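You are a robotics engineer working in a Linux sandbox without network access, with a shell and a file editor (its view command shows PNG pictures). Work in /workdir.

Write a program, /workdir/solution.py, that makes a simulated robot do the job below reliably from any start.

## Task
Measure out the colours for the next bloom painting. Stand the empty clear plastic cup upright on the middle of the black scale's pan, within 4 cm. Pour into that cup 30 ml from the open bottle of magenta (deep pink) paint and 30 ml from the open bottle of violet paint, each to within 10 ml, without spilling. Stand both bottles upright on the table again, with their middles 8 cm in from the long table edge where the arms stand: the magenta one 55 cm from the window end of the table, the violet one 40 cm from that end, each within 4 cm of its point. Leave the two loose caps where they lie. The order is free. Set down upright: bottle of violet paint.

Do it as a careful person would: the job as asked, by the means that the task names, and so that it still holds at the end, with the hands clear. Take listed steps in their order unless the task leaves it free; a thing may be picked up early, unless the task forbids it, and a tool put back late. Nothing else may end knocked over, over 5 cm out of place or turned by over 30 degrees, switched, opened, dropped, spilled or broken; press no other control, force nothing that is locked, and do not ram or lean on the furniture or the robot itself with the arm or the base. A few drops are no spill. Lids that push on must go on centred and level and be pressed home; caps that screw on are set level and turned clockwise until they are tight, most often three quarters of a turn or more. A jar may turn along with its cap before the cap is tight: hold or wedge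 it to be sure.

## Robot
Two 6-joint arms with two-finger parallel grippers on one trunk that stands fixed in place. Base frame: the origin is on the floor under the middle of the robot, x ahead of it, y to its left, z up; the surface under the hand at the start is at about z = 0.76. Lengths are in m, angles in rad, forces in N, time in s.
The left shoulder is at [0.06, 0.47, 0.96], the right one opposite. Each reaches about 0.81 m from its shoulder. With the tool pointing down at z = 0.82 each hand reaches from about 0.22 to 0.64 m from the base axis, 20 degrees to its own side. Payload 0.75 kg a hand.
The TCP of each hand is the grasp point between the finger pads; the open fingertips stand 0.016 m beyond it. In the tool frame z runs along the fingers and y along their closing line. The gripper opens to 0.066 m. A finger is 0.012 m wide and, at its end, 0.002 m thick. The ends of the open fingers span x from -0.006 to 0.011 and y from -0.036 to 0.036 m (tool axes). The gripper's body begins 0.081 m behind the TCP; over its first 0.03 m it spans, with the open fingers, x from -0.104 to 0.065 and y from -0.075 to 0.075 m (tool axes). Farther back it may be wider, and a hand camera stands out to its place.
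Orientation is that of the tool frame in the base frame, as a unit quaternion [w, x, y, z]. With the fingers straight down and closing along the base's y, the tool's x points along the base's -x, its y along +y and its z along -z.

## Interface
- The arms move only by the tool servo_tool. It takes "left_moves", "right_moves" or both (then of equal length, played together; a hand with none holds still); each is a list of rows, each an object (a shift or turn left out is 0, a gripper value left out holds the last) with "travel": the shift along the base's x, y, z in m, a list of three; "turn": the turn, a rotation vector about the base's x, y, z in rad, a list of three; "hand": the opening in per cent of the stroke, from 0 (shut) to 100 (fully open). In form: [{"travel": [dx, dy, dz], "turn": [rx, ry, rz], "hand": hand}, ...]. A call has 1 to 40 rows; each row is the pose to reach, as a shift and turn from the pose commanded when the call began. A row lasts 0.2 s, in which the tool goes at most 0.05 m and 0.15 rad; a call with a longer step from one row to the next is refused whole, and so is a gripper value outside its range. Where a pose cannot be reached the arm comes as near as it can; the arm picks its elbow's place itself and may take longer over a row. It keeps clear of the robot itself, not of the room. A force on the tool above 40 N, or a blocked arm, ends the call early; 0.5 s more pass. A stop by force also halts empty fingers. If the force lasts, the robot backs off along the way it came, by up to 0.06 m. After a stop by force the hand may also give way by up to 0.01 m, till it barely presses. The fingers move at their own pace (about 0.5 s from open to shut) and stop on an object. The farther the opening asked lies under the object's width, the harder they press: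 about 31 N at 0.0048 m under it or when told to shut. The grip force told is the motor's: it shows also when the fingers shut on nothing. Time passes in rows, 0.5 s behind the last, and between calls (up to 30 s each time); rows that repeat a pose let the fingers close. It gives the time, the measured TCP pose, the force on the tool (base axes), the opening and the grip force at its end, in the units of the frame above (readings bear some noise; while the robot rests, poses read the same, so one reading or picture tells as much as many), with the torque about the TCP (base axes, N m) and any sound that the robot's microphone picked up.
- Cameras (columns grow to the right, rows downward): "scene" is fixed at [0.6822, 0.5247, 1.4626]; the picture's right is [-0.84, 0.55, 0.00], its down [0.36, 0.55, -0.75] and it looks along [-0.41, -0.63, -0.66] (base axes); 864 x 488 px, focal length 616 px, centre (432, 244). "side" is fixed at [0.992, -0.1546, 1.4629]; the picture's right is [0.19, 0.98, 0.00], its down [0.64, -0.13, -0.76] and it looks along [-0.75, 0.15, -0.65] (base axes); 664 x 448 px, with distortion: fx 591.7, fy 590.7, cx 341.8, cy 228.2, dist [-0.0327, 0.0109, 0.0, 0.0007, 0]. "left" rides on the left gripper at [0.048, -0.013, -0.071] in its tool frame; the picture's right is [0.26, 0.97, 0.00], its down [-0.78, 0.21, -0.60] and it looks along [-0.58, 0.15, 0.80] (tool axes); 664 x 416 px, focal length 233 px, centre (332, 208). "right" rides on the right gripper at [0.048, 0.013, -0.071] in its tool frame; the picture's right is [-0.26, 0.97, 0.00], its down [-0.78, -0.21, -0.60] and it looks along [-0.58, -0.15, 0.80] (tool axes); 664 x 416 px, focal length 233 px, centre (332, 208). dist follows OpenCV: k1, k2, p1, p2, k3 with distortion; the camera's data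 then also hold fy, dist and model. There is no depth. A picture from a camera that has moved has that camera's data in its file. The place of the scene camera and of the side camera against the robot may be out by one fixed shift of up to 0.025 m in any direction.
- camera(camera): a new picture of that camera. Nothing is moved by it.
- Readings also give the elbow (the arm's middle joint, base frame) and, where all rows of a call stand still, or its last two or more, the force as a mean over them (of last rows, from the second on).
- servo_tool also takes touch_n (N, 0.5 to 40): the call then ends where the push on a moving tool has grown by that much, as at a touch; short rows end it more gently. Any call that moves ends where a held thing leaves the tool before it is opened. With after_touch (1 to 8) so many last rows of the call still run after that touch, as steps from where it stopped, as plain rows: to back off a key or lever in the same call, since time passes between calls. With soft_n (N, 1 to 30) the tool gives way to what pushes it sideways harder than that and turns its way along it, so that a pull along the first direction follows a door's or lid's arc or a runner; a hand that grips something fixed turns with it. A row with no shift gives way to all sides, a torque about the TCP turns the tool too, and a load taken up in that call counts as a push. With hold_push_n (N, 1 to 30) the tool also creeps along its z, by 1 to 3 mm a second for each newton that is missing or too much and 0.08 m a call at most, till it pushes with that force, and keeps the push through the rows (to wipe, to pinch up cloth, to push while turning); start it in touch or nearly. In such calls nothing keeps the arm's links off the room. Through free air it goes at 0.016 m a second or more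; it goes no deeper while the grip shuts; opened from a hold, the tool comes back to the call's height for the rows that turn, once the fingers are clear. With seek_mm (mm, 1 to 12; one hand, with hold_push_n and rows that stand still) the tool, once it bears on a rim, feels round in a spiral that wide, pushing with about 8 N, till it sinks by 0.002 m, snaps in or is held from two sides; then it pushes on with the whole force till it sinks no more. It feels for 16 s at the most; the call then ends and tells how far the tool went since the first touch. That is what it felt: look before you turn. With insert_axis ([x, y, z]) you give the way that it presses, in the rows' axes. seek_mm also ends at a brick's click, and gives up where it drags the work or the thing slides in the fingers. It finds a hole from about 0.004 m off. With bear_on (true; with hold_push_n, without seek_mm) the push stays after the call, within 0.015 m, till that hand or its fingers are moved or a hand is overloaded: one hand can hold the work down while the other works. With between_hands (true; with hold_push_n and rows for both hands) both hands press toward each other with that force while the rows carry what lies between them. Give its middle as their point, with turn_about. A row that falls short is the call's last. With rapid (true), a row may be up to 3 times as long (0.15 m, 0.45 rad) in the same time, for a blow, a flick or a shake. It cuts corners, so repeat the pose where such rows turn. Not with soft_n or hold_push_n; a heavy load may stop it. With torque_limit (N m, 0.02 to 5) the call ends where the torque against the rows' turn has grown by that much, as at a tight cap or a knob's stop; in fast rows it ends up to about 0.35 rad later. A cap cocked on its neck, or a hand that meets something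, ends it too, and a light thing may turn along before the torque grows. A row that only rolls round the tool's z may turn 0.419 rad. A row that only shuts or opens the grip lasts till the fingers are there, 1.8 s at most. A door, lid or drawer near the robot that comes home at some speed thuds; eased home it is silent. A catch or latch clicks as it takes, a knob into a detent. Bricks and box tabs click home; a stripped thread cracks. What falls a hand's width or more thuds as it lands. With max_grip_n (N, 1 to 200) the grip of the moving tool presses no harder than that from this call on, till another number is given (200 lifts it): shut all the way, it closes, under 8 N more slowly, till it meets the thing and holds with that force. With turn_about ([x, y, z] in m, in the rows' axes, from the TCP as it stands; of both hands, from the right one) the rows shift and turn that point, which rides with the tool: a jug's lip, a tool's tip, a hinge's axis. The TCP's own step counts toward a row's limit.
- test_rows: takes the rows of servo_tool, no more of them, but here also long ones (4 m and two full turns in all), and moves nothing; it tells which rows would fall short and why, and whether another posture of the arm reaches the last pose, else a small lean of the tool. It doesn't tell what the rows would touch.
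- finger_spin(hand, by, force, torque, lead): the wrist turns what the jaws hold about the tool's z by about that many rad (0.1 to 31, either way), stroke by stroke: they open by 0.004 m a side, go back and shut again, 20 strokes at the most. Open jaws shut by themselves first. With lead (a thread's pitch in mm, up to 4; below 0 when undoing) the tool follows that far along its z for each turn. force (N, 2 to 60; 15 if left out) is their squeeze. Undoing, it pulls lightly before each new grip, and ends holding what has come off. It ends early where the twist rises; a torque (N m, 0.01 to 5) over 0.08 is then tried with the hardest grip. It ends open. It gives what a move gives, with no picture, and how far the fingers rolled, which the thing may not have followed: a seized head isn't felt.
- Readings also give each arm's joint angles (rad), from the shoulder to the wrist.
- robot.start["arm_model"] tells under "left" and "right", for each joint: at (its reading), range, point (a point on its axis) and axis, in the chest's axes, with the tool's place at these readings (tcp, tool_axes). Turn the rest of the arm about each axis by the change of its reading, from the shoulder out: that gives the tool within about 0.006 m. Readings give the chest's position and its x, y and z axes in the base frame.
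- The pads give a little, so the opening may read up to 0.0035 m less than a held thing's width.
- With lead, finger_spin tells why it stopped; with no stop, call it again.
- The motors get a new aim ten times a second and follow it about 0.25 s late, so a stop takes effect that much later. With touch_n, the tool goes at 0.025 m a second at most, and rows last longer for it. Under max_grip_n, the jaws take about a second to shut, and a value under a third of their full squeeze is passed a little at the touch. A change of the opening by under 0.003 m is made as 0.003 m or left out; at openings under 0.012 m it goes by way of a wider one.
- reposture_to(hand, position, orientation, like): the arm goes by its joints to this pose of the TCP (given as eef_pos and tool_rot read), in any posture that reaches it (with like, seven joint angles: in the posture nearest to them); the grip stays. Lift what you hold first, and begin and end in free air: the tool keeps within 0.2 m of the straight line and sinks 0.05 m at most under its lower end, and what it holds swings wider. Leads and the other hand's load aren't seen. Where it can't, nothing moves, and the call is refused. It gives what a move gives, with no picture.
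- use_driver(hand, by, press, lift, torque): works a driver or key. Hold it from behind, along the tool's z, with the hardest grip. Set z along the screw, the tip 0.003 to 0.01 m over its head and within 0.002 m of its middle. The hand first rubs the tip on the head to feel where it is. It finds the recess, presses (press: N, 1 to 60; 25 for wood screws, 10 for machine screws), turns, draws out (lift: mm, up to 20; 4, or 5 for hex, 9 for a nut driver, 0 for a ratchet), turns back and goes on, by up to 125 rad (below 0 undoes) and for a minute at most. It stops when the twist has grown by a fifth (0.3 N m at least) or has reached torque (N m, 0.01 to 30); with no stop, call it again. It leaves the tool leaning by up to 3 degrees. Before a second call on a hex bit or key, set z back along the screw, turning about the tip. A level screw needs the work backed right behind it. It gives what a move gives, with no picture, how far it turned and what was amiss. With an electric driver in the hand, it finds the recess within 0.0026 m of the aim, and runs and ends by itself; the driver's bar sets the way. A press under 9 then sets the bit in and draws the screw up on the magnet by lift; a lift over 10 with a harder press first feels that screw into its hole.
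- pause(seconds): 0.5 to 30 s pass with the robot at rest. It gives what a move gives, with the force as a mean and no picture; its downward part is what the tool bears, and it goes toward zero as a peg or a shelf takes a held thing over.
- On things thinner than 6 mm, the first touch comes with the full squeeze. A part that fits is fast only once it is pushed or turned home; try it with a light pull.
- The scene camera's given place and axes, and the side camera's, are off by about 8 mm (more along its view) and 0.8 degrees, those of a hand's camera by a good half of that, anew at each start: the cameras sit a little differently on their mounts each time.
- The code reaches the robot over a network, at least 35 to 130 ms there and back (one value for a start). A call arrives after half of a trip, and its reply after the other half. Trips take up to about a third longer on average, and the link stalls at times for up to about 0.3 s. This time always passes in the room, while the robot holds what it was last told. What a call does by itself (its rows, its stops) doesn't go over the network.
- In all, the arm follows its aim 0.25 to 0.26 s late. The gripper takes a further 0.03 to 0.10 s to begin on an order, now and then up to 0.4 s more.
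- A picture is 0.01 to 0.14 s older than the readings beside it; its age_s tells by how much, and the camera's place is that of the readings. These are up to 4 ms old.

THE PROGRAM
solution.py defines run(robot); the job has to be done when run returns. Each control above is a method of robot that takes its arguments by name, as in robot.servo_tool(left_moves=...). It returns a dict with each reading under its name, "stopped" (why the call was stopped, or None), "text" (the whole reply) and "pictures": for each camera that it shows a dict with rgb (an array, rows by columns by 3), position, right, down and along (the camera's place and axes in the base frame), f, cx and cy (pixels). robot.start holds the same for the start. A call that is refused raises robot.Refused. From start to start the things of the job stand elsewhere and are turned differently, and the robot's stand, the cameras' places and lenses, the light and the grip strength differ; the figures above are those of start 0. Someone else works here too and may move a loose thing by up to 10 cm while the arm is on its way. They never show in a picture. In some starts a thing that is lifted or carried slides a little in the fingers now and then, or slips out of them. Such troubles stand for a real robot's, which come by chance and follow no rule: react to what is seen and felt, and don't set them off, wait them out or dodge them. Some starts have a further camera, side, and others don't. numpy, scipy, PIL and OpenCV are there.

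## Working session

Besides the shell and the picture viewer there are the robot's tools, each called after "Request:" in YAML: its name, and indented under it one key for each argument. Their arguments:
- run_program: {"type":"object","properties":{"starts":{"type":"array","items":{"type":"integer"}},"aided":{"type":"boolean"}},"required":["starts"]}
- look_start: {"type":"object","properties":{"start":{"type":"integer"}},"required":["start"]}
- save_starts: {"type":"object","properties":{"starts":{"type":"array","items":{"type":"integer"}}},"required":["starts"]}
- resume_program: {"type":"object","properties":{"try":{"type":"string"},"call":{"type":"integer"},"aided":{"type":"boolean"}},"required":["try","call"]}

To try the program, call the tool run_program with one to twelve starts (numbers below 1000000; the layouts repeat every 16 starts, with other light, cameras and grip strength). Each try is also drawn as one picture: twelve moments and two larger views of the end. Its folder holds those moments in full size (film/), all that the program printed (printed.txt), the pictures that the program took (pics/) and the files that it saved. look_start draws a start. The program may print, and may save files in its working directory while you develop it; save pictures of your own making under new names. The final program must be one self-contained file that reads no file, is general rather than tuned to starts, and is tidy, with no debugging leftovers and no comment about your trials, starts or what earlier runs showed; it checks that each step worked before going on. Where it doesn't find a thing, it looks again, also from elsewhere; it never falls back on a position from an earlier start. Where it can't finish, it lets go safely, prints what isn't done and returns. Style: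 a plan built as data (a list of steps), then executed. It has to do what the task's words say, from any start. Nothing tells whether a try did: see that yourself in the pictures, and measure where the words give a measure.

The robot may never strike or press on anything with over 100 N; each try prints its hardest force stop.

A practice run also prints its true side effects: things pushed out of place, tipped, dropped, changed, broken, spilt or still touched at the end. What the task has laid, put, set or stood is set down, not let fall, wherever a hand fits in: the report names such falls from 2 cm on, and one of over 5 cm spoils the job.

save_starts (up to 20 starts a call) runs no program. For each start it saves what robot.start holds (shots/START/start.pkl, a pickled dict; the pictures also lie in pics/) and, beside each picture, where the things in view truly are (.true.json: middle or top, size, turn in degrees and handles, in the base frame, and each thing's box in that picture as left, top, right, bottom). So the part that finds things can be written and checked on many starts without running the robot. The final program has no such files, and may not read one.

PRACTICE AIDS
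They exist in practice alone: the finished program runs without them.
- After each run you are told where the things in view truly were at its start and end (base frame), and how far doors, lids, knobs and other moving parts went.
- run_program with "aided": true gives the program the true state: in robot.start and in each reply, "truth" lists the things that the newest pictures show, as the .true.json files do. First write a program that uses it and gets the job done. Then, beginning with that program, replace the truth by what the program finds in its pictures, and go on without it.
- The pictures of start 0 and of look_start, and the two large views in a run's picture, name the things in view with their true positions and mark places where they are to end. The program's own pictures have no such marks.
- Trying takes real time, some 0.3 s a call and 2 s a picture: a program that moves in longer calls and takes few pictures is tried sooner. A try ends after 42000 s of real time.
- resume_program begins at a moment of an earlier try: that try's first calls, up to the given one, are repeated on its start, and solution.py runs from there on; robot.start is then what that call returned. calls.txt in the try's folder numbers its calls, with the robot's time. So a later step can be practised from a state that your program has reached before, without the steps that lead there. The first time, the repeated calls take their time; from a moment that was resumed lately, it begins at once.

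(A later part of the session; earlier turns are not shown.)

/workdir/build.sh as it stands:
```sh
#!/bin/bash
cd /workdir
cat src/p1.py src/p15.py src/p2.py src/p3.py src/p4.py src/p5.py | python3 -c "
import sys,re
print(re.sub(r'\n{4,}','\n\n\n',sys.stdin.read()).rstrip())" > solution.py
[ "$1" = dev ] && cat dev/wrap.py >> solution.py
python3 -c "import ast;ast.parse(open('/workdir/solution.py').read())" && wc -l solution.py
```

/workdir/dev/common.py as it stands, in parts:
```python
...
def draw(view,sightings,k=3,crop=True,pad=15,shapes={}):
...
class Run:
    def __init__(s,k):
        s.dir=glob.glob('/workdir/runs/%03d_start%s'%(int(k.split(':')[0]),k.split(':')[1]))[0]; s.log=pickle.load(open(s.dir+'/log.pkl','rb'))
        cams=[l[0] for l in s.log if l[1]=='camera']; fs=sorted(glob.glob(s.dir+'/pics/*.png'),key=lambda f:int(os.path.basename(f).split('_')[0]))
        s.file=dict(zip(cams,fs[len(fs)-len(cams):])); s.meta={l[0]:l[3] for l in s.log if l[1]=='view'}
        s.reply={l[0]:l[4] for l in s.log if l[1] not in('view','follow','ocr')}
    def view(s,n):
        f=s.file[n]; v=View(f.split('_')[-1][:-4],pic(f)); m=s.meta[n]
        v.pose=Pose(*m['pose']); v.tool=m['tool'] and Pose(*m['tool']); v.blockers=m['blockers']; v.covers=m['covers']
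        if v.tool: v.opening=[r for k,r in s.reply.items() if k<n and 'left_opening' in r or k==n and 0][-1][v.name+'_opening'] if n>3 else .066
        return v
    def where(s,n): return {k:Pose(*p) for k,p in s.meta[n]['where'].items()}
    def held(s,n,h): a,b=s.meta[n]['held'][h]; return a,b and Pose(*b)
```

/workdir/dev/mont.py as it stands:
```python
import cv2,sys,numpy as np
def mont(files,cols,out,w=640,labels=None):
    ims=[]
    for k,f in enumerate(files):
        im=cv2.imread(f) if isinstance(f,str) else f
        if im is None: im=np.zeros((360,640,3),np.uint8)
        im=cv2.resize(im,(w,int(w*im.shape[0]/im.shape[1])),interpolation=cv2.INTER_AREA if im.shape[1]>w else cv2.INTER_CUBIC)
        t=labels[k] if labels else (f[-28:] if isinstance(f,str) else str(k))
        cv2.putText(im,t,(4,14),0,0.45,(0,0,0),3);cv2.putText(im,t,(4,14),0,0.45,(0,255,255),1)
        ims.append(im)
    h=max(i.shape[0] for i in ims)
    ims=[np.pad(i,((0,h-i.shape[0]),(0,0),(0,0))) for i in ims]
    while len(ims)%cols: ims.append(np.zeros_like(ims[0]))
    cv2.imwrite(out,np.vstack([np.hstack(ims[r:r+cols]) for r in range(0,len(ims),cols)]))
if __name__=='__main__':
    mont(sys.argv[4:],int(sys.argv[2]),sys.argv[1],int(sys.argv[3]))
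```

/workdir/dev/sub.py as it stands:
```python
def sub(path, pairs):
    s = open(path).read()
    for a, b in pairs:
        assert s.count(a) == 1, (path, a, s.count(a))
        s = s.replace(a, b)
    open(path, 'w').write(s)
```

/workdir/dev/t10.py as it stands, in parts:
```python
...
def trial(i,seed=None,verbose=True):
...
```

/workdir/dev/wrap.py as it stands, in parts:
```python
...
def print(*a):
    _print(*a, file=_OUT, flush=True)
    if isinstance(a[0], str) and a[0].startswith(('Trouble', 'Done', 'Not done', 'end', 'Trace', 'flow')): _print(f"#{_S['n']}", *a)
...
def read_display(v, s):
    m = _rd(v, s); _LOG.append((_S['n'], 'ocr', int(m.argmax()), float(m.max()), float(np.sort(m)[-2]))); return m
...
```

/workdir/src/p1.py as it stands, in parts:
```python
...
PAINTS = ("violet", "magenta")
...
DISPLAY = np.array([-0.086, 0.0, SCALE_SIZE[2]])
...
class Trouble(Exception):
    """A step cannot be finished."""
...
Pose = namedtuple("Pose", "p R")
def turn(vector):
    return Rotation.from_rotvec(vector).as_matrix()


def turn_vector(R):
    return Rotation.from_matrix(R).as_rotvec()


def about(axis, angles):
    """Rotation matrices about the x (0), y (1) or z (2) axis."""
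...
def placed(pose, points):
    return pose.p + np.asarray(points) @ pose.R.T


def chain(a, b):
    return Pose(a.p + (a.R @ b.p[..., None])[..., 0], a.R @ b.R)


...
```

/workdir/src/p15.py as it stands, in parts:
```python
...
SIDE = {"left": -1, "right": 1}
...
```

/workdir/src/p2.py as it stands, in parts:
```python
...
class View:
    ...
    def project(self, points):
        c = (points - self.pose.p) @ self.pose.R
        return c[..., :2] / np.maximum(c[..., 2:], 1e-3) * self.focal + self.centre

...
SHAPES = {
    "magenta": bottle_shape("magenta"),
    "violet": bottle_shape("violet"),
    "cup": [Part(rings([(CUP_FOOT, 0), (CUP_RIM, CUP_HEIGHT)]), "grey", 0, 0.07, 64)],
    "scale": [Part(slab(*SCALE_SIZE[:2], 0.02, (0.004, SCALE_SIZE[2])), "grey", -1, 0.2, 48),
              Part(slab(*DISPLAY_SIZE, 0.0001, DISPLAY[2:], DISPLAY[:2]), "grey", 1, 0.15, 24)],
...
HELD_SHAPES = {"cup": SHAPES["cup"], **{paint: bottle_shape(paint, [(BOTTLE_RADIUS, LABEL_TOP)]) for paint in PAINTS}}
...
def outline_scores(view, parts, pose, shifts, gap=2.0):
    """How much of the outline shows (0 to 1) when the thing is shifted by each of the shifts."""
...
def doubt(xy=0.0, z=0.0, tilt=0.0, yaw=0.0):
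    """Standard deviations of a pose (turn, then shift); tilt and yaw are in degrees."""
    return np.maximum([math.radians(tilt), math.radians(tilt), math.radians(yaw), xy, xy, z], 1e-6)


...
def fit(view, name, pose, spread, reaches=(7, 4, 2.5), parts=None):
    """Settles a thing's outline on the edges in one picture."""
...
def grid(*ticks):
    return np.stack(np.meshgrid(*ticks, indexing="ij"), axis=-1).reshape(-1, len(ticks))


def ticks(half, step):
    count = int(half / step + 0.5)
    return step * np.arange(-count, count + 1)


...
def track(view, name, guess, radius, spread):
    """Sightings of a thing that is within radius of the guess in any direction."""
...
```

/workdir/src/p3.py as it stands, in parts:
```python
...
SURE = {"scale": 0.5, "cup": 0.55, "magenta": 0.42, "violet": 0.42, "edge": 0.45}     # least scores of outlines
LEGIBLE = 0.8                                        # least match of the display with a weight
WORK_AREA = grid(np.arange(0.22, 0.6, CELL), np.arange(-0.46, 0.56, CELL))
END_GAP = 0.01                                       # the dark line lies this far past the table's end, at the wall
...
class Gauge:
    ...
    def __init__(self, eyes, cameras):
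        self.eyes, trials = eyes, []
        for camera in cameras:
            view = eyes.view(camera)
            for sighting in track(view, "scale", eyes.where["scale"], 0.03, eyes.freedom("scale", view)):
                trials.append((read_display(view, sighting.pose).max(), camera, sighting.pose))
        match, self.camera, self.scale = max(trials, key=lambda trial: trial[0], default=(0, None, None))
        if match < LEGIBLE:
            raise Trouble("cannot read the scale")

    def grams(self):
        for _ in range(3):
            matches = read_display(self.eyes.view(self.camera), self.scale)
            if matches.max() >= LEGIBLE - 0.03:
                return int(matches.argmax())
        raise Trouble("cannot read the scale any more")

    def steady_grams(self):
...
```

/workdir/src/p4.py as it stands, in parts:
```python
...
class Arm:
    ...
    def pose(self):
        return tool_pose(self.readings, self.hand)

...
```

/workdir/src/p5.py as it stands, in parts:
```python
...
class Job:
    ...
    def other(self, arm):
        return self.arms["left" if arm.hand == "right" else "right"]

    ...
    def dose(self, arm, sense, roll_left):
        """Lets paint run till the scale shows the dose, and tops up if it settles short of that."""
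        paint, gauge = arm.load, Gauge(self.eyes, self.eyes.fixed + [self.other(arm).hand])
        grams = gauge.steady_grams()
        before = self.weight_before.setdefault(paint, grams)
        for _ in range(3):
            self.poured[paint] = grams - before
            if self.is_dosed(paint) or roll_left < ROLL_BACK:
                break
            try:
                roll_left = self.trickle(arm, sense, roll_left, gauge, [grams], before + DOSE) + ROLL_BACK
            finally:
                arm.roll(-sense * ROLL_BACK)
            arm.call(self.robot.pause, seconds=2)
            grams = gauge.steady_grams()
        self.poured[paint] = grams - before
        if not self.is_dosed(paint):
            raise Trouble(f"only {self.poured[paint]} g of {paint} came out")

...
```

Request:
resume_program:
  try: "021_start102"
  call: 244
  aided: true

```text
start 102: the program ran to its end; ended at 190 s after 4 calls; force stops 0; side effects: magenta bottle tipped; magenta bottle is still touched; picture: runs/022_start102/film.png
truly, at the start (base frame, m): mixing cup middle [0.411, 0.298, 0.796], turned -91.0 degrees; paint scale pan top [0.428, 0.101, 0.778], turned -90.0 degrees; bottle of magenta paint middle [0.302, 0.279, 0.834], turned -96.0 degrees; front of the table top [0.39, -0.17, 0.76], turned -90.0 degrees; bottle of violet paint middle [0.468, -0.217, 0.834], turned -86.0 degrees; paint scale tare button middle [0.324, 0.046, 0.779], slid to -0.0 (shut 0.0, open 0.002); paint scale middle [0.41, 0.101, 0.769], turned -90.0 degrees; lid middle [0.35, 0.4, 0.769], turned -90.0 degrees; spirit level middle [0.535, -0.279, 0.786], turned -90.0 degrees; lid middle [0.35, -0.35, 0.769], turned -90.0 degrees; sponge middle [0.66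, -0.21, 0.776]
truly, at the end (base frame, m): mixing cup middle [0.429, 0.095, 0.814], turned -111.0 degrees; paint scale pan top [0.428, 0.101, 0.778], turned -90.0 degrees; bottle of magenta paint middle [0.525, 0.054, 0.925], turned -126.0 degrees; front of the table top [0.39, -0.17, 0.76], turned -90.0 degrees; bottle of violet paint middle [0.334, -0.239, 0.834], turned -56.0 degrees; paint scale middle [0.41, 0.101, 0.769], turned -90.0 degrees; paint scale tare button middle [0.324, 0.046, 0.779], slid to -0.0 (shut 0.0, open 0.002); sponge middle [0.66, -0.21, 0.776]; spirit level middle [0.535, -0.279, 0.786], turned -90.0 degrees; dial middle [0.78, -0.18, 0.808], turned to 0.0 degrees (shut 0.0, open 355.0); timer middle [0.78, -0.18, 0.777], turned -90.0 degrees; paper towel middle [0.877, 0.054, 0.76], its own corners [[0.727, 0.182, 0.761], [0.749, -0.096, 0.76], [1.027, -0.074, 0.76], [1.005, 0.204, 0.761]], 100% lying open; lid middle [0.35, -0.35, 0.769], turned -90.0 degrees; lid middle [0.35, 0.4, 0.769], turned -90.0 degrees; gas knob of the torch middle [0.906, -0.17, 0.89], turned to 0.0 degrees (shut 0.0, open 90.0)
truly, parts that move: paint scale tare button slides from 0 (shut) to 2 (open) mm: -0 at the start, -0 to -0 on the way, -0 at the end; paint tray turns from 0 (shut) to 360 (open) degrees: 0 at the start, 0 to 0 on the way, 0 at the end; dial turns from 0 (shut) to 355 (open) degrees: 0 at the start, 0 to 0 on the way, 0 at the end; medium pump slides from 0 (shut) to 13 (open) mm: -0 at the start, -0 to -0 on the way, -0 at the end; blower switch slides from 0 (shut) to 14 (open) mm: 0 at the start, 0 to 0 on the way, 0 at the end; gas knob of the torch turns from 0 (shut) to 90 (open) degrees: 0 at the start, 0 to 0 on the way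, 0 at the end
scene {'name': 'bottle of magenta paint', 'centre': [0.525, 0.054, 0.925], 'size': [0.052, 0.052, 0.148], 'yaw': -126.0, 'tilt': 46, 'foot_top_z': [0.85, 1.001]}
side {'name': 'bottle of magenta paint', 'centre': [0.525, 0.054, 0.925], 'size': [0.052, 0.052, 0.148], 'yaw': -126.0, 'tilt': 46, 'foot_top_z': [0.85, 1.001]}
left {'name': 'bottle of magenta paint', 'centre': [0.525, 0.054, 0.925], 'size': [0.052, 0.052, 0.148], 'yaw': -126.0, 'tilt': 46, 'foot_top_z': [0.85, 1.001]}
[0.4937, 0.0443, 0.931] [0.538, 0.767, 0.241, -0.252] 0.0466 21.7
```

```bash
cd /workdir && export OMP_NUM_THREADS=1 OPENBLAS_NUM_THREADS=1 && ./build.sh
cat dev/t18.py; cat dev/t17.py | head -40
```

```text
1495 solution.py
exec(open('/workdir/dev/common.py').read())
for k in sys.argv[1:]:
    r=Run(k); out=[]; g0=None
    for n in sorted(r.file):
        cam=r.file[n].split('_')[-1][:-4]
        if cam not in SIDE: continue
        nm,g=r.held(n,cam)
        if nm!='cup': continue
        g0=g0 or inverse(min(CUP_GRIP.holds,key=lambda h:np.linalg.norm(inverse(h[0]).p-g.p))[0])
        v=r.view(n); sc,p=between_fingers(v,nm,g0,0.004)
        t=[t for t in r.reply[n]['truth'] if t['name']=='mixing cup']; rd=[q for m,q in r.reply.items() if m<n and 'left_opening' in q][-1]
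        tz=(rd[cam+'_eef_pos'][2]-t[0]['centre'][2]+.0355)*1e3 if t else -1
        out.append(f'{inverse(p).p[2]*1e3:.0f}/{tz:.0f},{math.degrees(turn_vector(p.R@g0.R.T)[1]):.0f},t{t[0]["tilt"] if t else "?"}:{sc*100:.0f}')
    print(k,' '.join(out),flush=True)
exec(open('/workdir/dev/common.py').read())
# in-hand fits, chained as the program would; prints grasp height on the thing, radial offset, swivel, score
which=sys.argv[1]
for k in sys.argv[2:]:
    r=Run(k); out=[]; cur=None; t0=time.time(); c=0
    for n in sorted(r.file):
        cam=r.file[n].split('_')[-1][:-4]
        if cam not in SIDE: continue
        nm,g=r.held(n,cam)
        if not nm or (nm=='cup')!=(which=='cup'): 
            continue
        if cur is None or cur[0]!=nm or n-cur[2]>150: cur=[nm,g if nm=='cup' else inverse(min(BOTTLE_GRIP.holds,key=lambda h:abs(h[0].R[2,2]-g.R[2,2]))[0]),n]; out.append(nm[0].upper())
        v=r.view(n); sc,p=between_fingers(v,nm,cur[1],0.004); c+=1
        p=Pose(p.p-[0,(p.p-cur[1].p)[1],0],p.R); cur[2]=n; q=inverse(p).p
        out.append(f'{q[2]*1e3:.0f},{math.degrees(turn_vector(p.R@cur[1].R.T)[1]):.0f}:{sc*100:.0f}')
    print(k,' '.join(out),flush=True)
```

```bash
cd /workdir && export OMP_NUM_THREADS=1 OPENBLAS_NUM_THREADS=1 && cat > dev/t21.py <<'EOF'
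exec(open('/workdir/dev/common.py').read())
# per pour: gauge trials (camera: value, match, margin) and stats of the readings
for d in sorted(glob.glob('/workdir/runs/0[12]*_start*')):
    k=os.path.basename(d).replace('_start',':')
    if int(k[:3])<12 or not os.path.exists(d+'/log.pkl'): continue
    r=Run(k); o=[l for l in r.log if l[1]=='ocr']; groups=[]
    for l in o:
        if not groups or l[0]-groups[-1][-1][0]>12: groups.append([])
        groups[-1].append(l)
    out=[]
    for g in groups:
        cam=lambda l:r.file[l[0]].split('_')[-1][:-4]
        used=cam(g[-1]); seen={}; i=0
        while i<len(g) and (cam(g[i]) not in seen or seen[cam(g[i])][0]==g[i][0]):
            if cam(g[i]) not in seen or g[i][3]>seen[cam(g[i])][3]: seen[cam(g[i])]=g[i]
            i+=1
        v=np.array([l[2] for l in g[i:]]); mg=np.array([l[3]-l[4] for l in g[i:]])
        out.append(' '.join(f'{c[:2]}{"*" if c==used else ""}{l[2]}:{l[3]*100:.0f}/{(l[3]-l[4])*100:.0f}' for c,l in seen.items())+f' min{mg.min()*100:.1f} back{(np.diff(v)<-1).sum()}')
    print(k,' | '.join(out))
EOF
python3 dev/t21.py
```

```text
012:1 sc6:28/0 si1:36/7 le*7:95/7 min2.4 back0 | sc40:93/4 si98:63/2 ri*40:97/4 min2.2 back0
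012:2 sc*7:96/8 si127:22/4 le7:95/8 min1.6 back0 | sc7:41/1 si33:91/0 ri*39:96/5 min2.0 back0
012:4 sc3:53/3 si45:58/0 le*7:96/9 min2.1 back0 | sc7:40/6 si67:52/0 ri*39:94/4 min1.4 back0
012:7 sc7:53/7 si87:48/3 le*7:95/8 min2.2 back0 | sc40:93/2 si87:40/0 ri*40:96/3 min2.4 back0
012:8 sc7:95/6 si34:52/1 le*7:96/11 min2.0 back0 | sc87:42/1 si44:95/8 ri*44:95/12 min2.3 back0
012:9 sc111:35/1 si7:82/7 le*7:96/7 min2.2 back0 | sc39:91/0 si39:95/3 ri*39:97/5 min2.4 back0
014:10 sc46:38/1 si1:31/2 le*7:97/10 min2.2 back0 | sc82:68/1 si7:33/3 ri*42:96/6 min2.3 back0
015:11 sc*7:97/7 si7:96/4 le7:96/7 min1.5 back0 | sc*41:95/7 si78:70/1 ri41:94/5 min1.5 back0
015:12 sc9:55/2 si*7:96/7 le7:95/10 min1.6 back0 | sc42:92/6 si7:14/3 ri*42:97/7 min2.3 back0
015:13 sc61:27/1 si7:86/6 le*7:96/8 min2.5 back0 | sc42:92/5 si144:18/0 ri*42:97/6 min0.4 back0
015:14 sc144:37/3 si*7:95/4 le7:95/10 min0.5 back0 | sc43:91/5 si3:42/2 ri*43:96/5 min2.3 back0
015:15 sc9:56/4 si7:75/9 le*7:97/9 min2.5 back0 | sc41:37/2 si41:40/2 ri*41:94/9 min2.3 back0
015:21 sc117:26/3 si7:87/4 le*7:96/10 min1.8 back0 | sc82:67/1 si42:86/5 ri*42:97/7 min2.1 back0
015:37 sc*7:97/7 si107:21/2 le7:93/10 min2.1 back0 | sc106:41/2 si*42:96/5 ri42:93/5 min1.1 back0
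015:48 sc7:93/7 si117:12/1 le*7:96/9 min2.0 back0 | sc17:20/1 si42:91/4 ri*42:96/7 min2.3 back0
015:51 sc7:96/8 si*7:99/7 le7:98/6 min1.1 back0 | sc42:93/6 si*42:97/6 ri42:95/6 min1.5 back0
015:54 sc117:18/3 si*7:98/7 le7:96/10 min1.7 back0 | sc41:94/8 si*41:95/8 ri41:91/11 min1.7 back0
015:69 sc4:74/3 si7:82/8 le*7:98/6 min2.1 back0 | sc42:59/1 si*42:95/6 ri42:94/7 min1.3 back0
015:85 sc*7:96/7 si7:40/4 le7:96/8 min2.2 back0 | sc144:32/1 si*41:95/6 ri41:91/10 min0.2 back0
016:13 sc138:37/2 si7:68/7 le*7:95/7 min1.9 back0 | sc41:92/8 si136:54/0 ri*41:95/10 min2.2 back0
016:69 sc*7:97/7 si7:-3/1 le7:97/7 min1.8 back0 | sc42:58/1 si*42:95/6 ri42:95/7 min1.4 back0
017:69 sc7:97/7 si7:40/2 le*7:98/5 min1.5 back0 | sc42:81/4 si*42:95/6 ri42:94/7 min1.3 back0
018:13 sc16:44/2 si7:76/8 le*7:97/6 min1.9 back0 | sc41:92/8 si136:49/0 ri*41:94/9 min1.0 back0
019:100 sc43:34/3 si*7:98/5 le7:97/10 min1.6 back0 | sc12:69/2 si2:59/1 ri*42:96/7 min1.8 back0
020:116 sc7:62/8 si7:94/3 le*7:97/9 min1.8 back0 | sc117:10/1 si41:92/2 ri*41:94/8 min2.1 back0
021:101 sc7:96/9 si25:49/0 le*7:97/6 min2.5 back0 | sc61:27/1 si41:94/4 ri*41:95/10 min2.0 back0
021:102 sc109:29/2 si*7:98/7 le7:96/8 min1.0 back0
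021:103 sc7:41/8 si7:39/1 le*7:96/6 min2.1 back0 | sc41:93/4 si87:31/1 ri*41:93/9 min1.7 back0
021:104 sc*7:96/9 si111:27/0 le7:94/10 min2.1 back0 | sc41:93/9 si*41:94/3 ri41:91/9 min0.9 back0
021:105 sc7:92/5 si108:32/2 le*7:95/10 min2.0 back0 | sc75:29/1 si42:93/1 ri*42:94/7 min2.4 back0
021:106 sc7:83/6 si*7:97/5 le7:96/7 min1.4 back0 | sc*40:91/3 si87:55/0 ri10:76/1 min0.0 back2
021:107 sc8:94/2 si117:23/2 le*8:95/4 min2.1 back0 | sc7:35/2 si41:91/2 ri*41:95/7 min2.4 back0
021:108 sc57:16/0 si107:19/3 le*7:95/10 min2.0 back0 | sc42:63/0 si42:96/6 ri*42:97/7 min2.1 back1
021:109 sc101:17/0 si3:68/3 le*7:96/10 min1.8 back0 | sc*41:93/8 si87:26/3 ri41:91/9 min1.6 back0
021:110 sc7:96/6 si75:49/3 le*7:96/8 min2.7 back0 | sc60:40/1 si43:92/3 ri*43:93/5 min2.0 back0
021:111 sc7:94/9 si7:94/5 le*7:96/10 min2.0 back0 | sc41:89/10 si41:93/2 ri*41:94/9 min1.6 back0
021:112 sc1:32/0 si*7:97/7 le7:96/7 min1.9 back0 | sc111:27/0 si41:93/7 ri*41:95/10 min2.4 back0
```

```bash
cd /workdir && export OMP_NUM_THREADS=1 OPENBLAS_NUM_THREADS=1 && python3 - <<'EOF'
exec(open('/workdir/dev/common.py').read())
ims=[];labs=[]
def crop(k,n):
    r=Run(k); v=r.view(n); sc=r.where(n)['scale']
    s=track(v,'scale',sc,0.03,doubt(.03,.015,3,10))[0]
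    c=v.project(placed(s.pose,DISPLAY)); ims.append(cv2.getRectSubPix(v.rgb[:,:,::-1].copy(),(80,50),tuple(c))); m=read_display(v,s.pose); labs.append(f'{k}@{n} {v.name} {m.argmax()} {m.max():.2f}')
    return r
r=crop('21:106',222); crop('21:106',224); crop('21:106',296); crop('21:106',364)
print([(l[0],l[2],round(l[3],2)) for l in r.log if l[1]=='ocr' and 220<l[0]<228])
ims+= [r.file[224], r.file[221]]; labs+=['224','221']
for k in ('15:85','15:13'):
    r=Run(k); l=min([l for l in r.log if l[1]=='ocr' and l[3]>.85],key=lambda l:l[3]-l[4]); crop(k,l[0])
mont(ims,4,'/workdir/dev/m1.png',420,labs)
EOF
```

```text
[(222, 40, 0.91), (222, 40, 0.91), (223, 87, 0.55), (223, 87, 0.55), (224, 10, 0.76), (224, 111, 0.32), (224, 1, 0.6), (225, 40, 0.91), (226, 40, 0.91), (227, 40, 0.91)]
```

View /workdir/dev/m1.png

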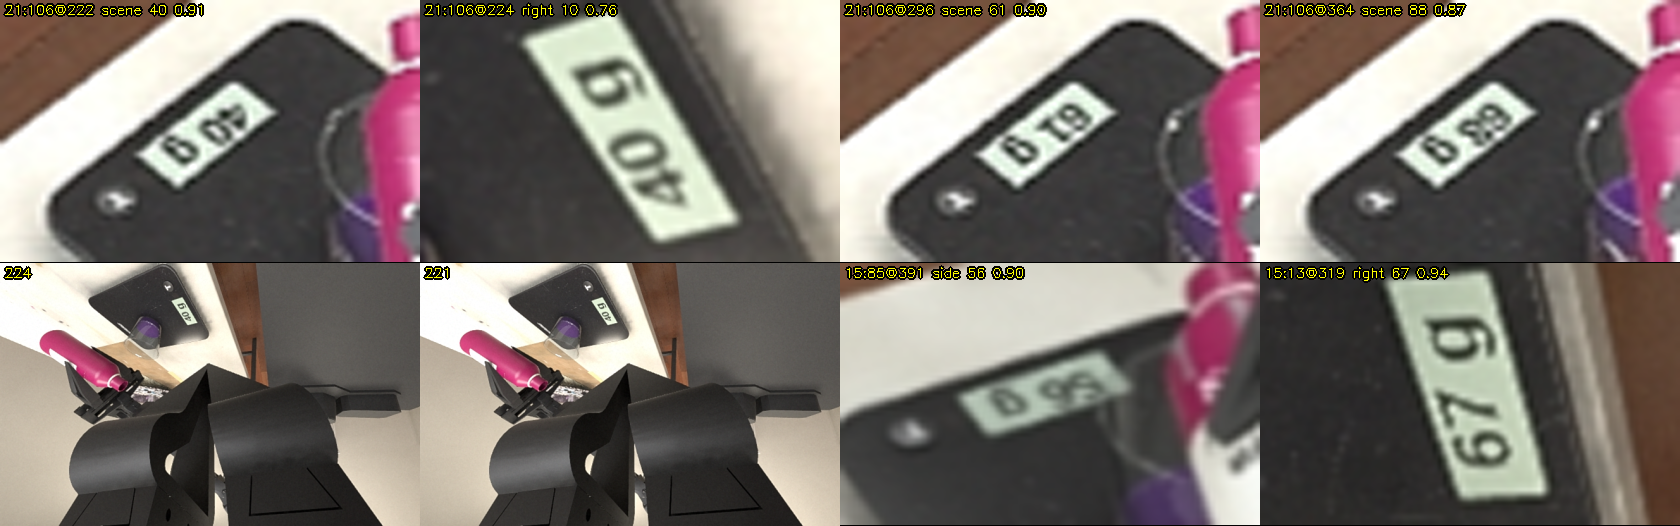

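```bash
cd /workdir && export OMP_NUM_THREADS=1 OPENBLAS_NUM_THREADS=1 && python3 - <<'EOF'
exec(open('/workdir/dev/common.py').read())
r=Run('21:106'); v=r.view(224); sc=r.where(224)['scale']
ss=track(v,'scale',sc,0.03,doubt(.03,.015,3,10)); ims=[]
for s in ss:
    d=fit(v,'scale',s.pose,doubt(0.004,0.003,1,1),(4,2),SHAPES['scale'][1:])
    print(s.score,s.pose.p-sc.p,np.degrees(turn_vector(s.pose.R@sc.R.T)),d.score); ims.append(draw(v,[s],3))
ims.append(draw(v,[ss[0]._replace(pose=sc,pixels=[])],3))
mont(ims,4,'/workdir/dev/m1.png',420)
EOF
```

```text
0.7770467408945863 [ 0.019 -0.003 -0.031] [ 0.419 -1.081 -3.563] 0.8361256917317709
0.7141178330378746 [ 0.005 -0.019 -0.016] [1.551 1.778 0.062] 0.5715084075927734
0.3179169363445706 [ 0.     0.006 -0.006] [-0.497  1.105  0.81 ] 0.4665088653564453
```

View /workdir/dev/m1.png

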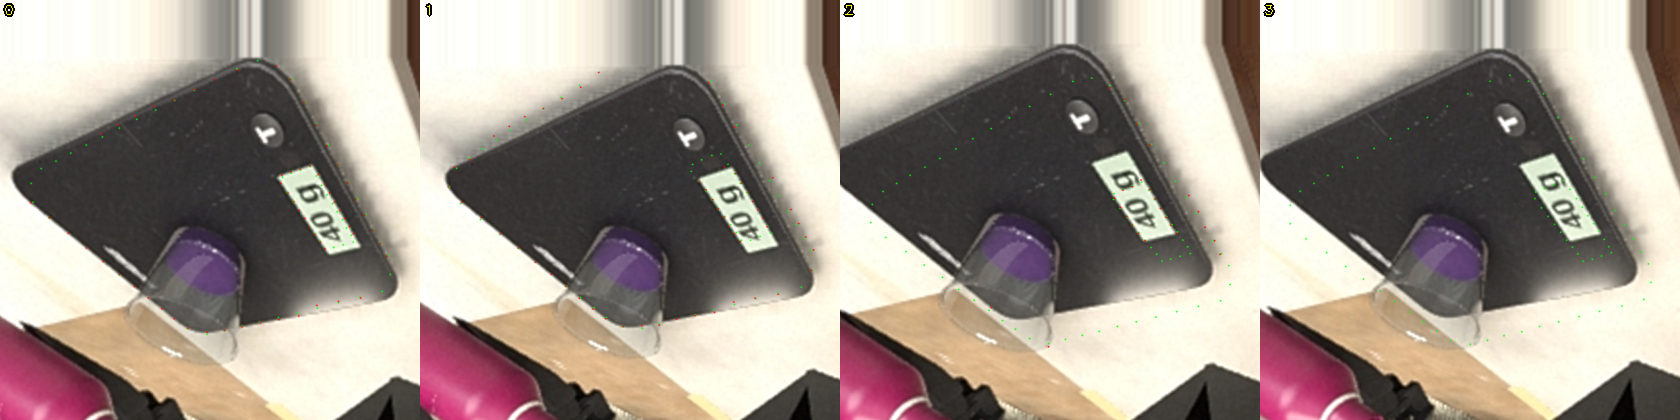

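```bash
cd /workdir && export OMP_NUM_THREADS=1 OPENBLAS_NUM_THREADS=1 && cat > dev/t22.py <<'EOF'
exec(open('/workdir/dev/common.py').read())
# gauge set-up in the watcher's picture, with added pose errors
def cases():
    for d in sorted(glob.glob('/workdir/runs/0[12]*_start*')):
        k=os.path.basename(d).replace('_start',':')
        if int(k[:3])<12 or not os.path.exists(d+'/log.pkl'): continue
        r=Run(k); last=-99; fresh=False
        for l in r.log:
            if l[1]!='ocr': continue
            if l[0]-last>12: fresh=True
            last=l[0]
            if fresh and r.file[l[0]].split('_')[-1][:-4] in SIDE: fresh=False; yield k,r,l[0]
free=doubt(.03,.015,3,10)
def old(v,sc): return [s.pose for s in track(v,'scale',sc,0.03,free)]
def a(v,sc): return [fit(v,'scale',s.pose,free).pose for s in track(v,'scale',sc,0.04,free)]
def b(v,sc): return [fit(v,'scale',s.pose,doubt(.02,.02,3,3),(7,4,2.5),SHAPES['scale'][1:]).pose for s in track(v,'scale',sc,0.04,free)]
def c(v,sc): return [fit(v,'scale',fit(v,'scale',s.pose,free).pose,doubt(.02,.02,3,3),(7,4,2.5),SHAPES['scale'][1:]).pose for s in track(v,'scale',sc,0.04,free)]
def d(v,sc):
    o=[]
    for s in track(v,'scale',sc,0.045,free):
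        p=fit(v,'scale',s.pose,free).pose; o+=[p,fit(v,'scale',p,doubt(.02,.02,3,3),(7,4,2.5),SHAPES['scale'][1:]).pose]
    return o
res={f.__name__:[] for f in (old,a,b,c,d)}; rng=np.random.default_rng(int(sys.argv[1]))
for k,r,n in cases():
    v=r.view(n); sc=r.where(n)['scale']; p0=v.pose
    for t in range(2):
        v.pose=p0 if t==0 and sys.argv[1]=='0' else Pose(p0.p+rng.normal(size=3)*.006,turn(rng.normal(size=3)*.03)@p0.R)
        for f in (old,a,b,c,d):
            m=max((read_display(v,p) for p in f(v,sc)),key=lambda m:m.max(),default=np.zeros(2)); res[f.__name__].append((m.max(),k,n,t))
for f,x in res.items():
    s=np.array([q[0] for q in x]); print(f,len(s),'median',np.median(s).round(3),'<.9',(s<.9).sum(),'<.8',(s<.8).sum(),[(round(float(q[0]),2),)+q[1:] for q in sorted(x)[:4]])
EOF
(python3 dev/t22.py 0 > /tmp/a.txt & python3 dev/t22.py 1 > /tmp/b.txt; wait); cat /tmp/a.txt /tmp/b.txt
```

```text
old 146 median 0.955 <.9 5 <.8 3 [(0.31, '021:104', 269, 1), (0.55, '021:101', 90, 1), (0.76, '021:106', 224, 0), (0.89, '021:109', 256, 1)]
a 146 median 0.956 <.9 4 <.8 0 [(0.87, '021:108', 91, 1), (0.89, '021:109', 256, 1), (0.9, '015:54', 250, 1), (0.9, '015:54', 250, 0)]
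b 146 median 0.953 <.9 1 <.8 0 [(0.9, '015:54', 250, 1), (0.9, '015:54', 250, 0), (0.91, '015:85', 344, 0), (0.91, '015:85', 344, 1)]
c 146 median 0.953 <.9 2 <.8 0 [(0.9, '015:54', 250, 0), (0.9, '015:54', 250, 1), (0.91, '015:85', 344, 0), (0.91, '015:85', 344, 1)]
d 146 median 0.957 <.9 2 <.8 0 [(0.9, '015:54', 250, 0), (0.9, '015:54', 250, 1), (0.91, '015:85', 344, 0), (0.91, '015:85', 344, 1)]
old 146 median 0.954 <.9 10 <.8 6 [(0.33, '021:109', 256, 1), (0.44, '021:102', 105, 0), (0.54, '016:13', 92, 0), (0.57, '021:108', 252, 1)]
a 146 median 0.955 <.9 3 <.8 1 [(0.54, '021:109', 256, 1), (0.9, '015:54', 250, 0), (0.9, '015:54', 250, 1), (0.91, '021:109', 256, 0)]
b 146 median 0.953 <.9 2 <.8 1 [(0.54, '021:109', 256, 1), (0.9, '015:54', 250, 0), (0.9, '015:54', 250, 1), (0.91, '015:85', 344, 1)]
c 146 median 0.953 <.9 3 <.8 1 [(0.54, '021:109', 256, 1), (0.9, '015:54', 250, 0), (0.9, '015:54', 250, 1), (0.91, '015:85', 344, 1)]
d 146 median 0.956 <.9 2 <.8 0 [(0.9, '015:54', 250, 0), (0.9, '015:54', 250, 1), (0.91, '015:85', 344, 1), (0.91, '015:85', 344, 0)]
```

```bash
cd /workdir && export OMP_NUM_THREADS=1 OPENBLAS_NUM_THREADS=1 && python3 - <<'EOF'
import sys; sys.path.insert(0,'dev')
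from sub import sub
sub('src/p3.py',[
('''LEGIBLE = 0.8                                        # least match of the display with a weight
''','''LEGIBLE, PLAIN = 0.8, 0.88                           # matches of the display with a weight
'''),
('''        self.eyes, trials = eyes, []
        for camera in cameras:
            view = eyes.view(camera)
            for sighting in track(view, "scale", eyes.where["scale"], 0.03, eyes.freedom("scale", view)):
                trials.append((read_display(view, sighting.pose).max(), camera, sighting.pose))
        match, self.camera, self.scale = max(trials, key=lambda trial: trial[0], default=(0, None, None))
        if match < LEGIBLE:
            raise Trouble("cannot read the scale")

    def grams(self):
        for _ in range(3):
            matches = read_display(self.eyes.view(self.camera), self.scale)
            if matches.max() >= LEGIBLE - 0.03:
                return int(matches.argmax())
        raise Trouble("cannot read the scale any more")
''','''        """Takes the first of the cameras in which the digits are plain, or else the best."""
        self.eyes, self.last, best = eyes, None, 0
        for camera in cameras:
            view = eyes.view(camera)
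            for pose in self.scale_poses(view):
                match = read_display(view, pose).max()
                if match > best:
                    best, self.camera, self.scale = match, camera, pose
            if best >= PLAIN:
                break
        if best < LEGIBLE:
            raise Trouble("cannot read the scale")

    def scale_poses(self, view):
        freedom = self.eyes.freedom("scale", view)
        for sighting in track(view, "scale", self.eyes.where["scale"], 0.045, freedom):
            pose = fit(view, "scale", sighting.pose, freedom).pose
            yield pose
            yield fit(view, "scale", pose, doubt(0.02, 0.02, 3, 3), parts=SHAPES["scale"][1:]).pose

    def grams(self):
        """The weight shown; of digits that look alike, those win that follow on from the last reading."""
        for _ in range(3):
            matches = read_display(self.eyes.view(self.camera), self.scale)
            if matches.max() >= LEGIBLE - 0.03:
                if self.last is not None:
                    matches[max(self.last - 3, 0):self.last + 10] += 0.015
                self.last = int(matches.argmax())
                return self.last
        raise Trouble("cannot read the scale any more")
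'''),
])
sub('src/p5.py',[('self.eyes.fixed + [self.other(arm).hand])','[self.other(arm).hand] + self.eyes.fixed)')])
EOF
cat > dev/t23.py <<'EOF'
exec(open('/workdir/dev/common.py').read())
# score profile over swivel for in-hand bottle pictures
def profile(view,name,grasp,play=.004):
    axis,across=grasp.R[:,2],np.array([0,1.,0]); steps=grid(np.arange(-.046,.015,.002),ticks(play,.002),ticks(.004,.002))
    shifts=steps@np.array([axis,across,np.cross(axis,across)]); sw=np.radians(ticks(40,4))
    sc=np.array([outline_scores(view,HELD_SHAPES[name],chain(view.tool,chain(Pose(np.zeros(3),about(1,s)),grasp)),shifts@view.tool.R.T,5) for s in sw])
    return sc,steps,sw
out=[]
ds=[d for d in sorted(glob.glob('/workdir/runs/0[12]*_start*')) if int(os.path.basename(d)[:3]) in (12,14,15,16,19,20,21)]
for d in ds[int(sys.argv[1])::2]:
    k=os.path.basename(d).replace('_start',':'); r=Run(k); cur=None
    for n in sorted(r.file):
        cam=r.file[n].split('_')[-1][:-4]
        if cam not in SIDE: continue
        nm,g=r.held(n,cam)
        if nm not in PAINTS:
            if cur and cur[2]==cam: cur=None
            continue
        if cur is None or cur[0]!=nm: cur=(nm,g,cam)
        v=r.view(n); sc,steps,sw=profile(v,nm,cur[1]); out.append((k,n,nm,v.opening,sc.astype(np.float32)))
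pickle.dump((out,steps,sw),open(f'/tmp/prof{sys.argv[1]}.pkl','wb'))
EOF
(python3 dev/t23.py 0 & python3 dev/t23.py 1; wait); python3 - <<'EOF'
import pickle,numpy as np
np.set_printoptions(linewidth=220,suppress=True)
a,steps,sw=pickle.load(open('/tmp/prof0.pkl','rb')); a+=pickle.load(open('/tmp/prof1.pkl','rb'))[0]
pen=4*np.minimum(np.linalg.norm(steps,axis=1),.02); print(len(a))
for k,n,nm,o,sc in sorted(a,key=lambda x:x[:2]):
    p=(sc-pen).max(1); b=p.argmax()
    if abs(sw[b])>.2 or p.max()<.36: print(k,n,nm[0],o,round(np.degrees(sw[b])),(steps[(sc-pen)[b].argmax()]*1e3).round(),' '.join(f'{x*100:.0f}' for x in p))
EOF
```

```text
540
012:1 233 m 0.0497 -12 [ 4.  4. -2.] 18 21 24 30 35 38 40 41 40 38 36 32 23 19 14 12 12 13 11 11 9
012:1 243 m 0.0497 -8 [ 6.  4. -2.] 14 16 18 21 24 28 32 32 32 32 31 32 20 14 18 19 18 18 17 16 15
012:4 152 v 0.0483 -16 [ 8. -2. -2.] 17 23 36 41 46 49 55 54 45 44 46 47 39 37 35 37 27 25 24 21 20
012:4 157 v 0.0483 -16 [ 8. -2. -2.] 14 20 32 38 41 47 50 49 43 43 42 41 36 32 34 35 32 22 27 22 23
012:7 189 v 0.0477 -12 [0. 0. 0.] 25 25 25 28 38 42 45 48 46 44 41 42 34 29 25 25 21 20 20 21 18
012:7 234 m 0.0502 -12 [ 4.  2. -4.] 11 12 13 17 19 23 25 34 34 34 31 30 24 21 18 17 15 15 14 15 14
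012:8 68 v 0.0497 -12 [ 4. -2. -4.] 23 27 32 35 41 46 52 58 54 51 57 52 50 44 42 41 39 19 18 15 14
012:8 179 v 0.0497 -12 [ 4. -2. -4.] 18 25 26 36 38 39 42 50 48 47 44 43 43 43 34 33 33 25 25 22 20
012:9 204 m 0.0502 -8 [4. 2. 0.] 12 13 15 17 23 23 29 30 32 29 30 25 23 20 15 16 15 15 15 13 12
014:10 245 m 0.0494 -8 [10.  0. -2.] 14 17 19 21 25 31 32 32 35 35 32 32 25 24 20 19 19 21 20 20 19
014:10 250 m 0.0484 -20 [4. 0. 0.] 15 18 21 29 32 39 38 32 34 34 29 29 20 16 17 17 17 19 20 19 18
014:10 385 m 0.0483 -16 [ 6.  2. -4.] 19 20 25 30 35 42 43 42 42 41 40 41 29 26 22 15 16 16 20 19 18
014:10 390 m 0.0483 -12 [ 8.  0. -4.] 19 19 24 29 31 36 38 39 37 34 35 34 26 23 21 18 16 15 14 13 13
015:11 85 v 0.0495 20 [14. -2. -2.] 16 19 18 19 24 27 35 39 40 42 43 41 40 37 39 45 36 36 33 29 23
015:11 223 m 0.0495 -4 [ 6.  4. -2.] 9 11 14 16 18 22 27 28 30 33 30 29 25 21 18 18 11 11 12 13 14
015:11 233 m 0.0495 0 [2. 4. 0.] 10 11 12 14 17 20 24 24 30 34 34 31 21 19 18 17 17 16 17 16 16
015:11 238 m 0.0495 0 [2. 4. 0.] 10 10 13 15 17 20 26 25 31 33 35 28 21 19 19 19 17 18 17 18 17
015:11 243 m 0.0495 0 [-2.  2.  4.] 9 11 11 14 16 19 24 25 30 33 34 28 19 16 16 16 16 16 15 17 15
015:11 336 m 0.0495 -8 [ 2.  2. -4.] 16 18 18 19 23 26 31 31 36 36 35 33 29 24 24 24 22 15 15 16 16
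015:13 75 v 0.0496 24 [-38.  -2.   2.] 20 19 20 21 23 29 32 33 42 48 54 53 47 40 42 51 55 53 52 49 50
015:13 80 v 0.0496 28 [-36.  -2.   4.] 21 23 23 24 26 30 36 38 49 50 54 54 47 42 43 51 55 56 51 44 43
015:15 383 m 0.0498 8 [14.  4. -4.] 11 13 16 19 22 26 27 27 27 24 33 34 35 30 29 29 22 22 21 17 16
015:15 388 m 0.0498 4 [ 8.  4. -4.] 14 14 15 20 24 27 29 29 28 24 34 35 34 29 31 26 19 20 21 17 19
015:21 98 v 0.0469 -16 [ 6. -4. -4.] 12 17 24 24 31 36 41 37 33 35 32 32 34 29 31 29 28 27 26 24 22
015:48 78 v 0.0497 -12 [ 4. -2. -4.] 20 24 26 32 35 40 50 56 47 47 55 55 54 47 45 43 42 42 32 22 19
015:51 262 m 0.0484 -12 [ 4.  0. -4.] 21 22 24 27 30 31 34 43 42 40 38 36 37 34 23 25 26 21 20 20 18
015:85 264 m 0.0495 -12 [ 4.  0. -4.] 18 25 24 26 29 34 39 44 40 41 41 40 39 34 34 27 24 17 17 18 19
015:85 333 m 0.0483 -12 [ 6.  2. -4.] 12 19 26 27 29 31 34 40 38 36 35 36 34 26 22 20 19 19 20 19 18
016:13 246 m 0.0482 -16 [ 4.  2. -4.] 22 23 26 32 35 38 44 44 44 43 43 43 42 36 31 30 28 22 22 24 24
016:13 258 m 0.0482 -16 [ 4.  2. -4.] 17 17 21 24 28 32 40 38 35 33 35 31 30 24 17 21 15 15 15 13 14
016:13 263 m 0.0482 -16 [2. 2. 0.] 14 18 21 23 28 32 38 38 37 36 37 38 33 31 20 24 18 19 19 20 20
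016:13 391 m 0.0482 -16 [ 4.  0. -4.] 11 13 16 19 21 26 28 28 26 26 27 27 25 20 21 14 10 11 14 17 16
016:13 396 m 0.0482 -16 [2. 0. 0.] 14 14 18 20 24 28 30 28 28 28 28 28 25 21 22 14 11 13 14 16 17
016:69 264 m 0.0494 -16 [ 8.  2. -4.] 4 8 15 20 23 30 35 25 23 24 24 24 22 18 17 21 22 21 23 21 20
016:69 269 m 0.0494 4 [ 6.  2. -2.] 3 5 12 15 17 22 28 20 23 25 28 30 29 23 21 18 15 15 17 16 16
016:69 332 m 0.0491 -16 [ 8.  2. -4.] 4 12 17 20 24 28 33 25 24 28 31 30 29 25 22 21 17 14 14 14 14
019:100 65 v 0.0493 -12 [ 6.  0. -4.] 20 29 33 35 41 46 53 56 51 48 50 48 50 45 47 42 39 32 24 23 20
020:116 78 v 0.0473 -12 [ 2. -4. -2.] 24 25 29 34 40 46 52 64 59 60 59 58 52 56 54 44 36 29 29 28 25
020:116 83 v 0.0473 -12 [ 2. -4. -4.] 21 24 25 31 39 42 49 60 54 54 54 50 45 48 43 33 27 24 24 23 20
020:116 264 m 0.0469 4 [2. 2. 0.] 8 10 11 14 15 17 21 27 27 28 26 28 25 24 22 22 24 23 17 17 15
020:116 266 m 0.0469 -8 [-2.  0. -2.] 7 11 13 14 17 23 23 30 30 29 29 29 28 27 26 25 21 22 15 15 15
020:116 274 m 0.0469 -4 [-2.  0.  2.] 8 13 13 13 19 20 23 29 29 32 29 30 26 27 24 26 23 22 16 16 13
020:116 281 m 0.0462 12 [ 2. -2.  2.] 11 11 15 15 19 20 23 30 33 31 34 34 34 37 33 28 25 21 21 15 13
020:116 286 m 0.0462 4 [ 0. -4.  0.] 12 12 14 19 20 21 21 28 29 30 31 32 31 32 31 28 24 19 17 14 12
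021:102 233 m 0.0466 -12 [ 4.  4. -4.] 9 18 21 24 24 30 33 36 34 31 33 31 26 27 23 23 23 17 19 14 15
021:102 243 m 0.0466 -12 [ 2.  4. -2.] 11 18 23 23 27 31 35 38 37 35 38 37 31 30 25 25 24 23 17 13 14
021:102 245 m 0.0466 -12 [2. 2. 0.] 11 16 21 23 23 28 33 36 29 27 25 25 24 22 18 14 13 15 14 14 15
021:102 257 m 0.0466 -12 [ 2.  4. -2.] 14 21 27 30 32 37 44 49 43 45 47 41 32 33 28 20 21 21 16 14 12
021:102 262 m 0.0466 -12 [ 2.  4. -2.] 10 20 25 26 29 34 38 42 37 33 34 32 29 29 25 19 19 18 17 13 14
021:102 317 m 0.047 40 [14.  4. -2.] 18 19 21 21 23 24 24 25 26 24 27 29 31 28 31 37 37 37 37 37 42
021:102 324 m 0.047 40 [14.  4. -4.] 18 21 21 23 22 23 23 23 24 24 27 26 30 26 31 36 38 37 36 36 41
021:102 329 m 0.047 40 [14.  4. -2.] 17 19 20 21 22 22 22 24 25 24 27 26 30 27 29 34 35 35 36 36 40
021:103 83 v 0.0475 20 [ 8. -4.  4.] 18 17 18 21 22 23 23 27 30 33 31 32 31 29 31 33 32 27 30 28 28
021:103 88 v 0.0475 4 [-16.  -4.   4.] 18 19 18 21 21 24 25 28 33 33 32 34 31 29 29 30 29 26 28 28 28
021:103 277 m 0.0498 -8 [-4.  2. -2.] 12 13 15 18 21 23 26 29 33 30 30 25 20 20 20 18 16 16 15 14 13
021:104 79 v 0.0496 -12 [ 2. -2. -4.] 26 27 31 35 37 42 51 55 49 51 51 53 55 46 43 40 35 27 19 19 21
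021:104 89 v 0.0496 -12 [ 2. -2. -4.] 26 27 31 35 36 41 52 56 51 53 54 49 47 41 38 37 36 28 27 28 24
021:104 258 m 0.0464 -12 [ 0. -2.  4.] 18 20 19 22 27 34 43 46 40 44 42 43 43 38 35 31 27 20 17 17 14
021:105 229 m 0.0502 -4 [ 2.  2. -4.] 12 14 18 20 22 26 27 27 32 33 29 28 24 21 21 22 16 19 18 17 16
021:106 213 m 0.048 -12 [ 0.  0. -4.] 19 21 22 26 27 29 36 48 46 45 46 47 45 38 34 29 25 21 21 21 20
021:107 91 v 0.0497 -12 [-2. -2. -4.] 17 16 17 17 20 25 33 44 42 43 40 41 33 36 38 42 34 25 24 21 17
021:107 262 m 0.0499 0 [-2.  2.  2.] 13 13 14 17 22 23 22 22 23 26 26 23 20 21 18 16 14 15 15 13 14
021:110 222 m 0.0495 -12 [ 4.  0. -4.] 19 19 23 25 26 29 36 38 36 35 37 33 33 30 24 25 24 14 14 13 12
021:111 277 m 0.0476 -16 [-46.   0.   0.] 18 20 22 28 31 36 39 34 28 29 33 32 29 23 20 21 18 20 21 24 24
021:111 285 m 0.0476 -20 [-46.   0.  -2.] 19 23 25 30 34 38 36 35 28 27 31 34 32 28 21 23 20 17 21 22 23
021:111 290 m 0.0476 -16 [-46.   0.   0.] 20 23 26 29 32 39 39 35 26 29 32 32 32 29 22 20 19 20 23 23 25
021:112 80 v 0.0498 -16 [ 6. -2. -4.] 13 17 24 27 36 40 45 42 40 41 42 41 39 35 32 29 32 23 21 22 20
021:112 215 v 0.0496 -16 [ 6. -2. -4.] 17 20 27 31 40 46 54 45 49 49 50 48 41 41 36 23 24 18 20 18 19
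```

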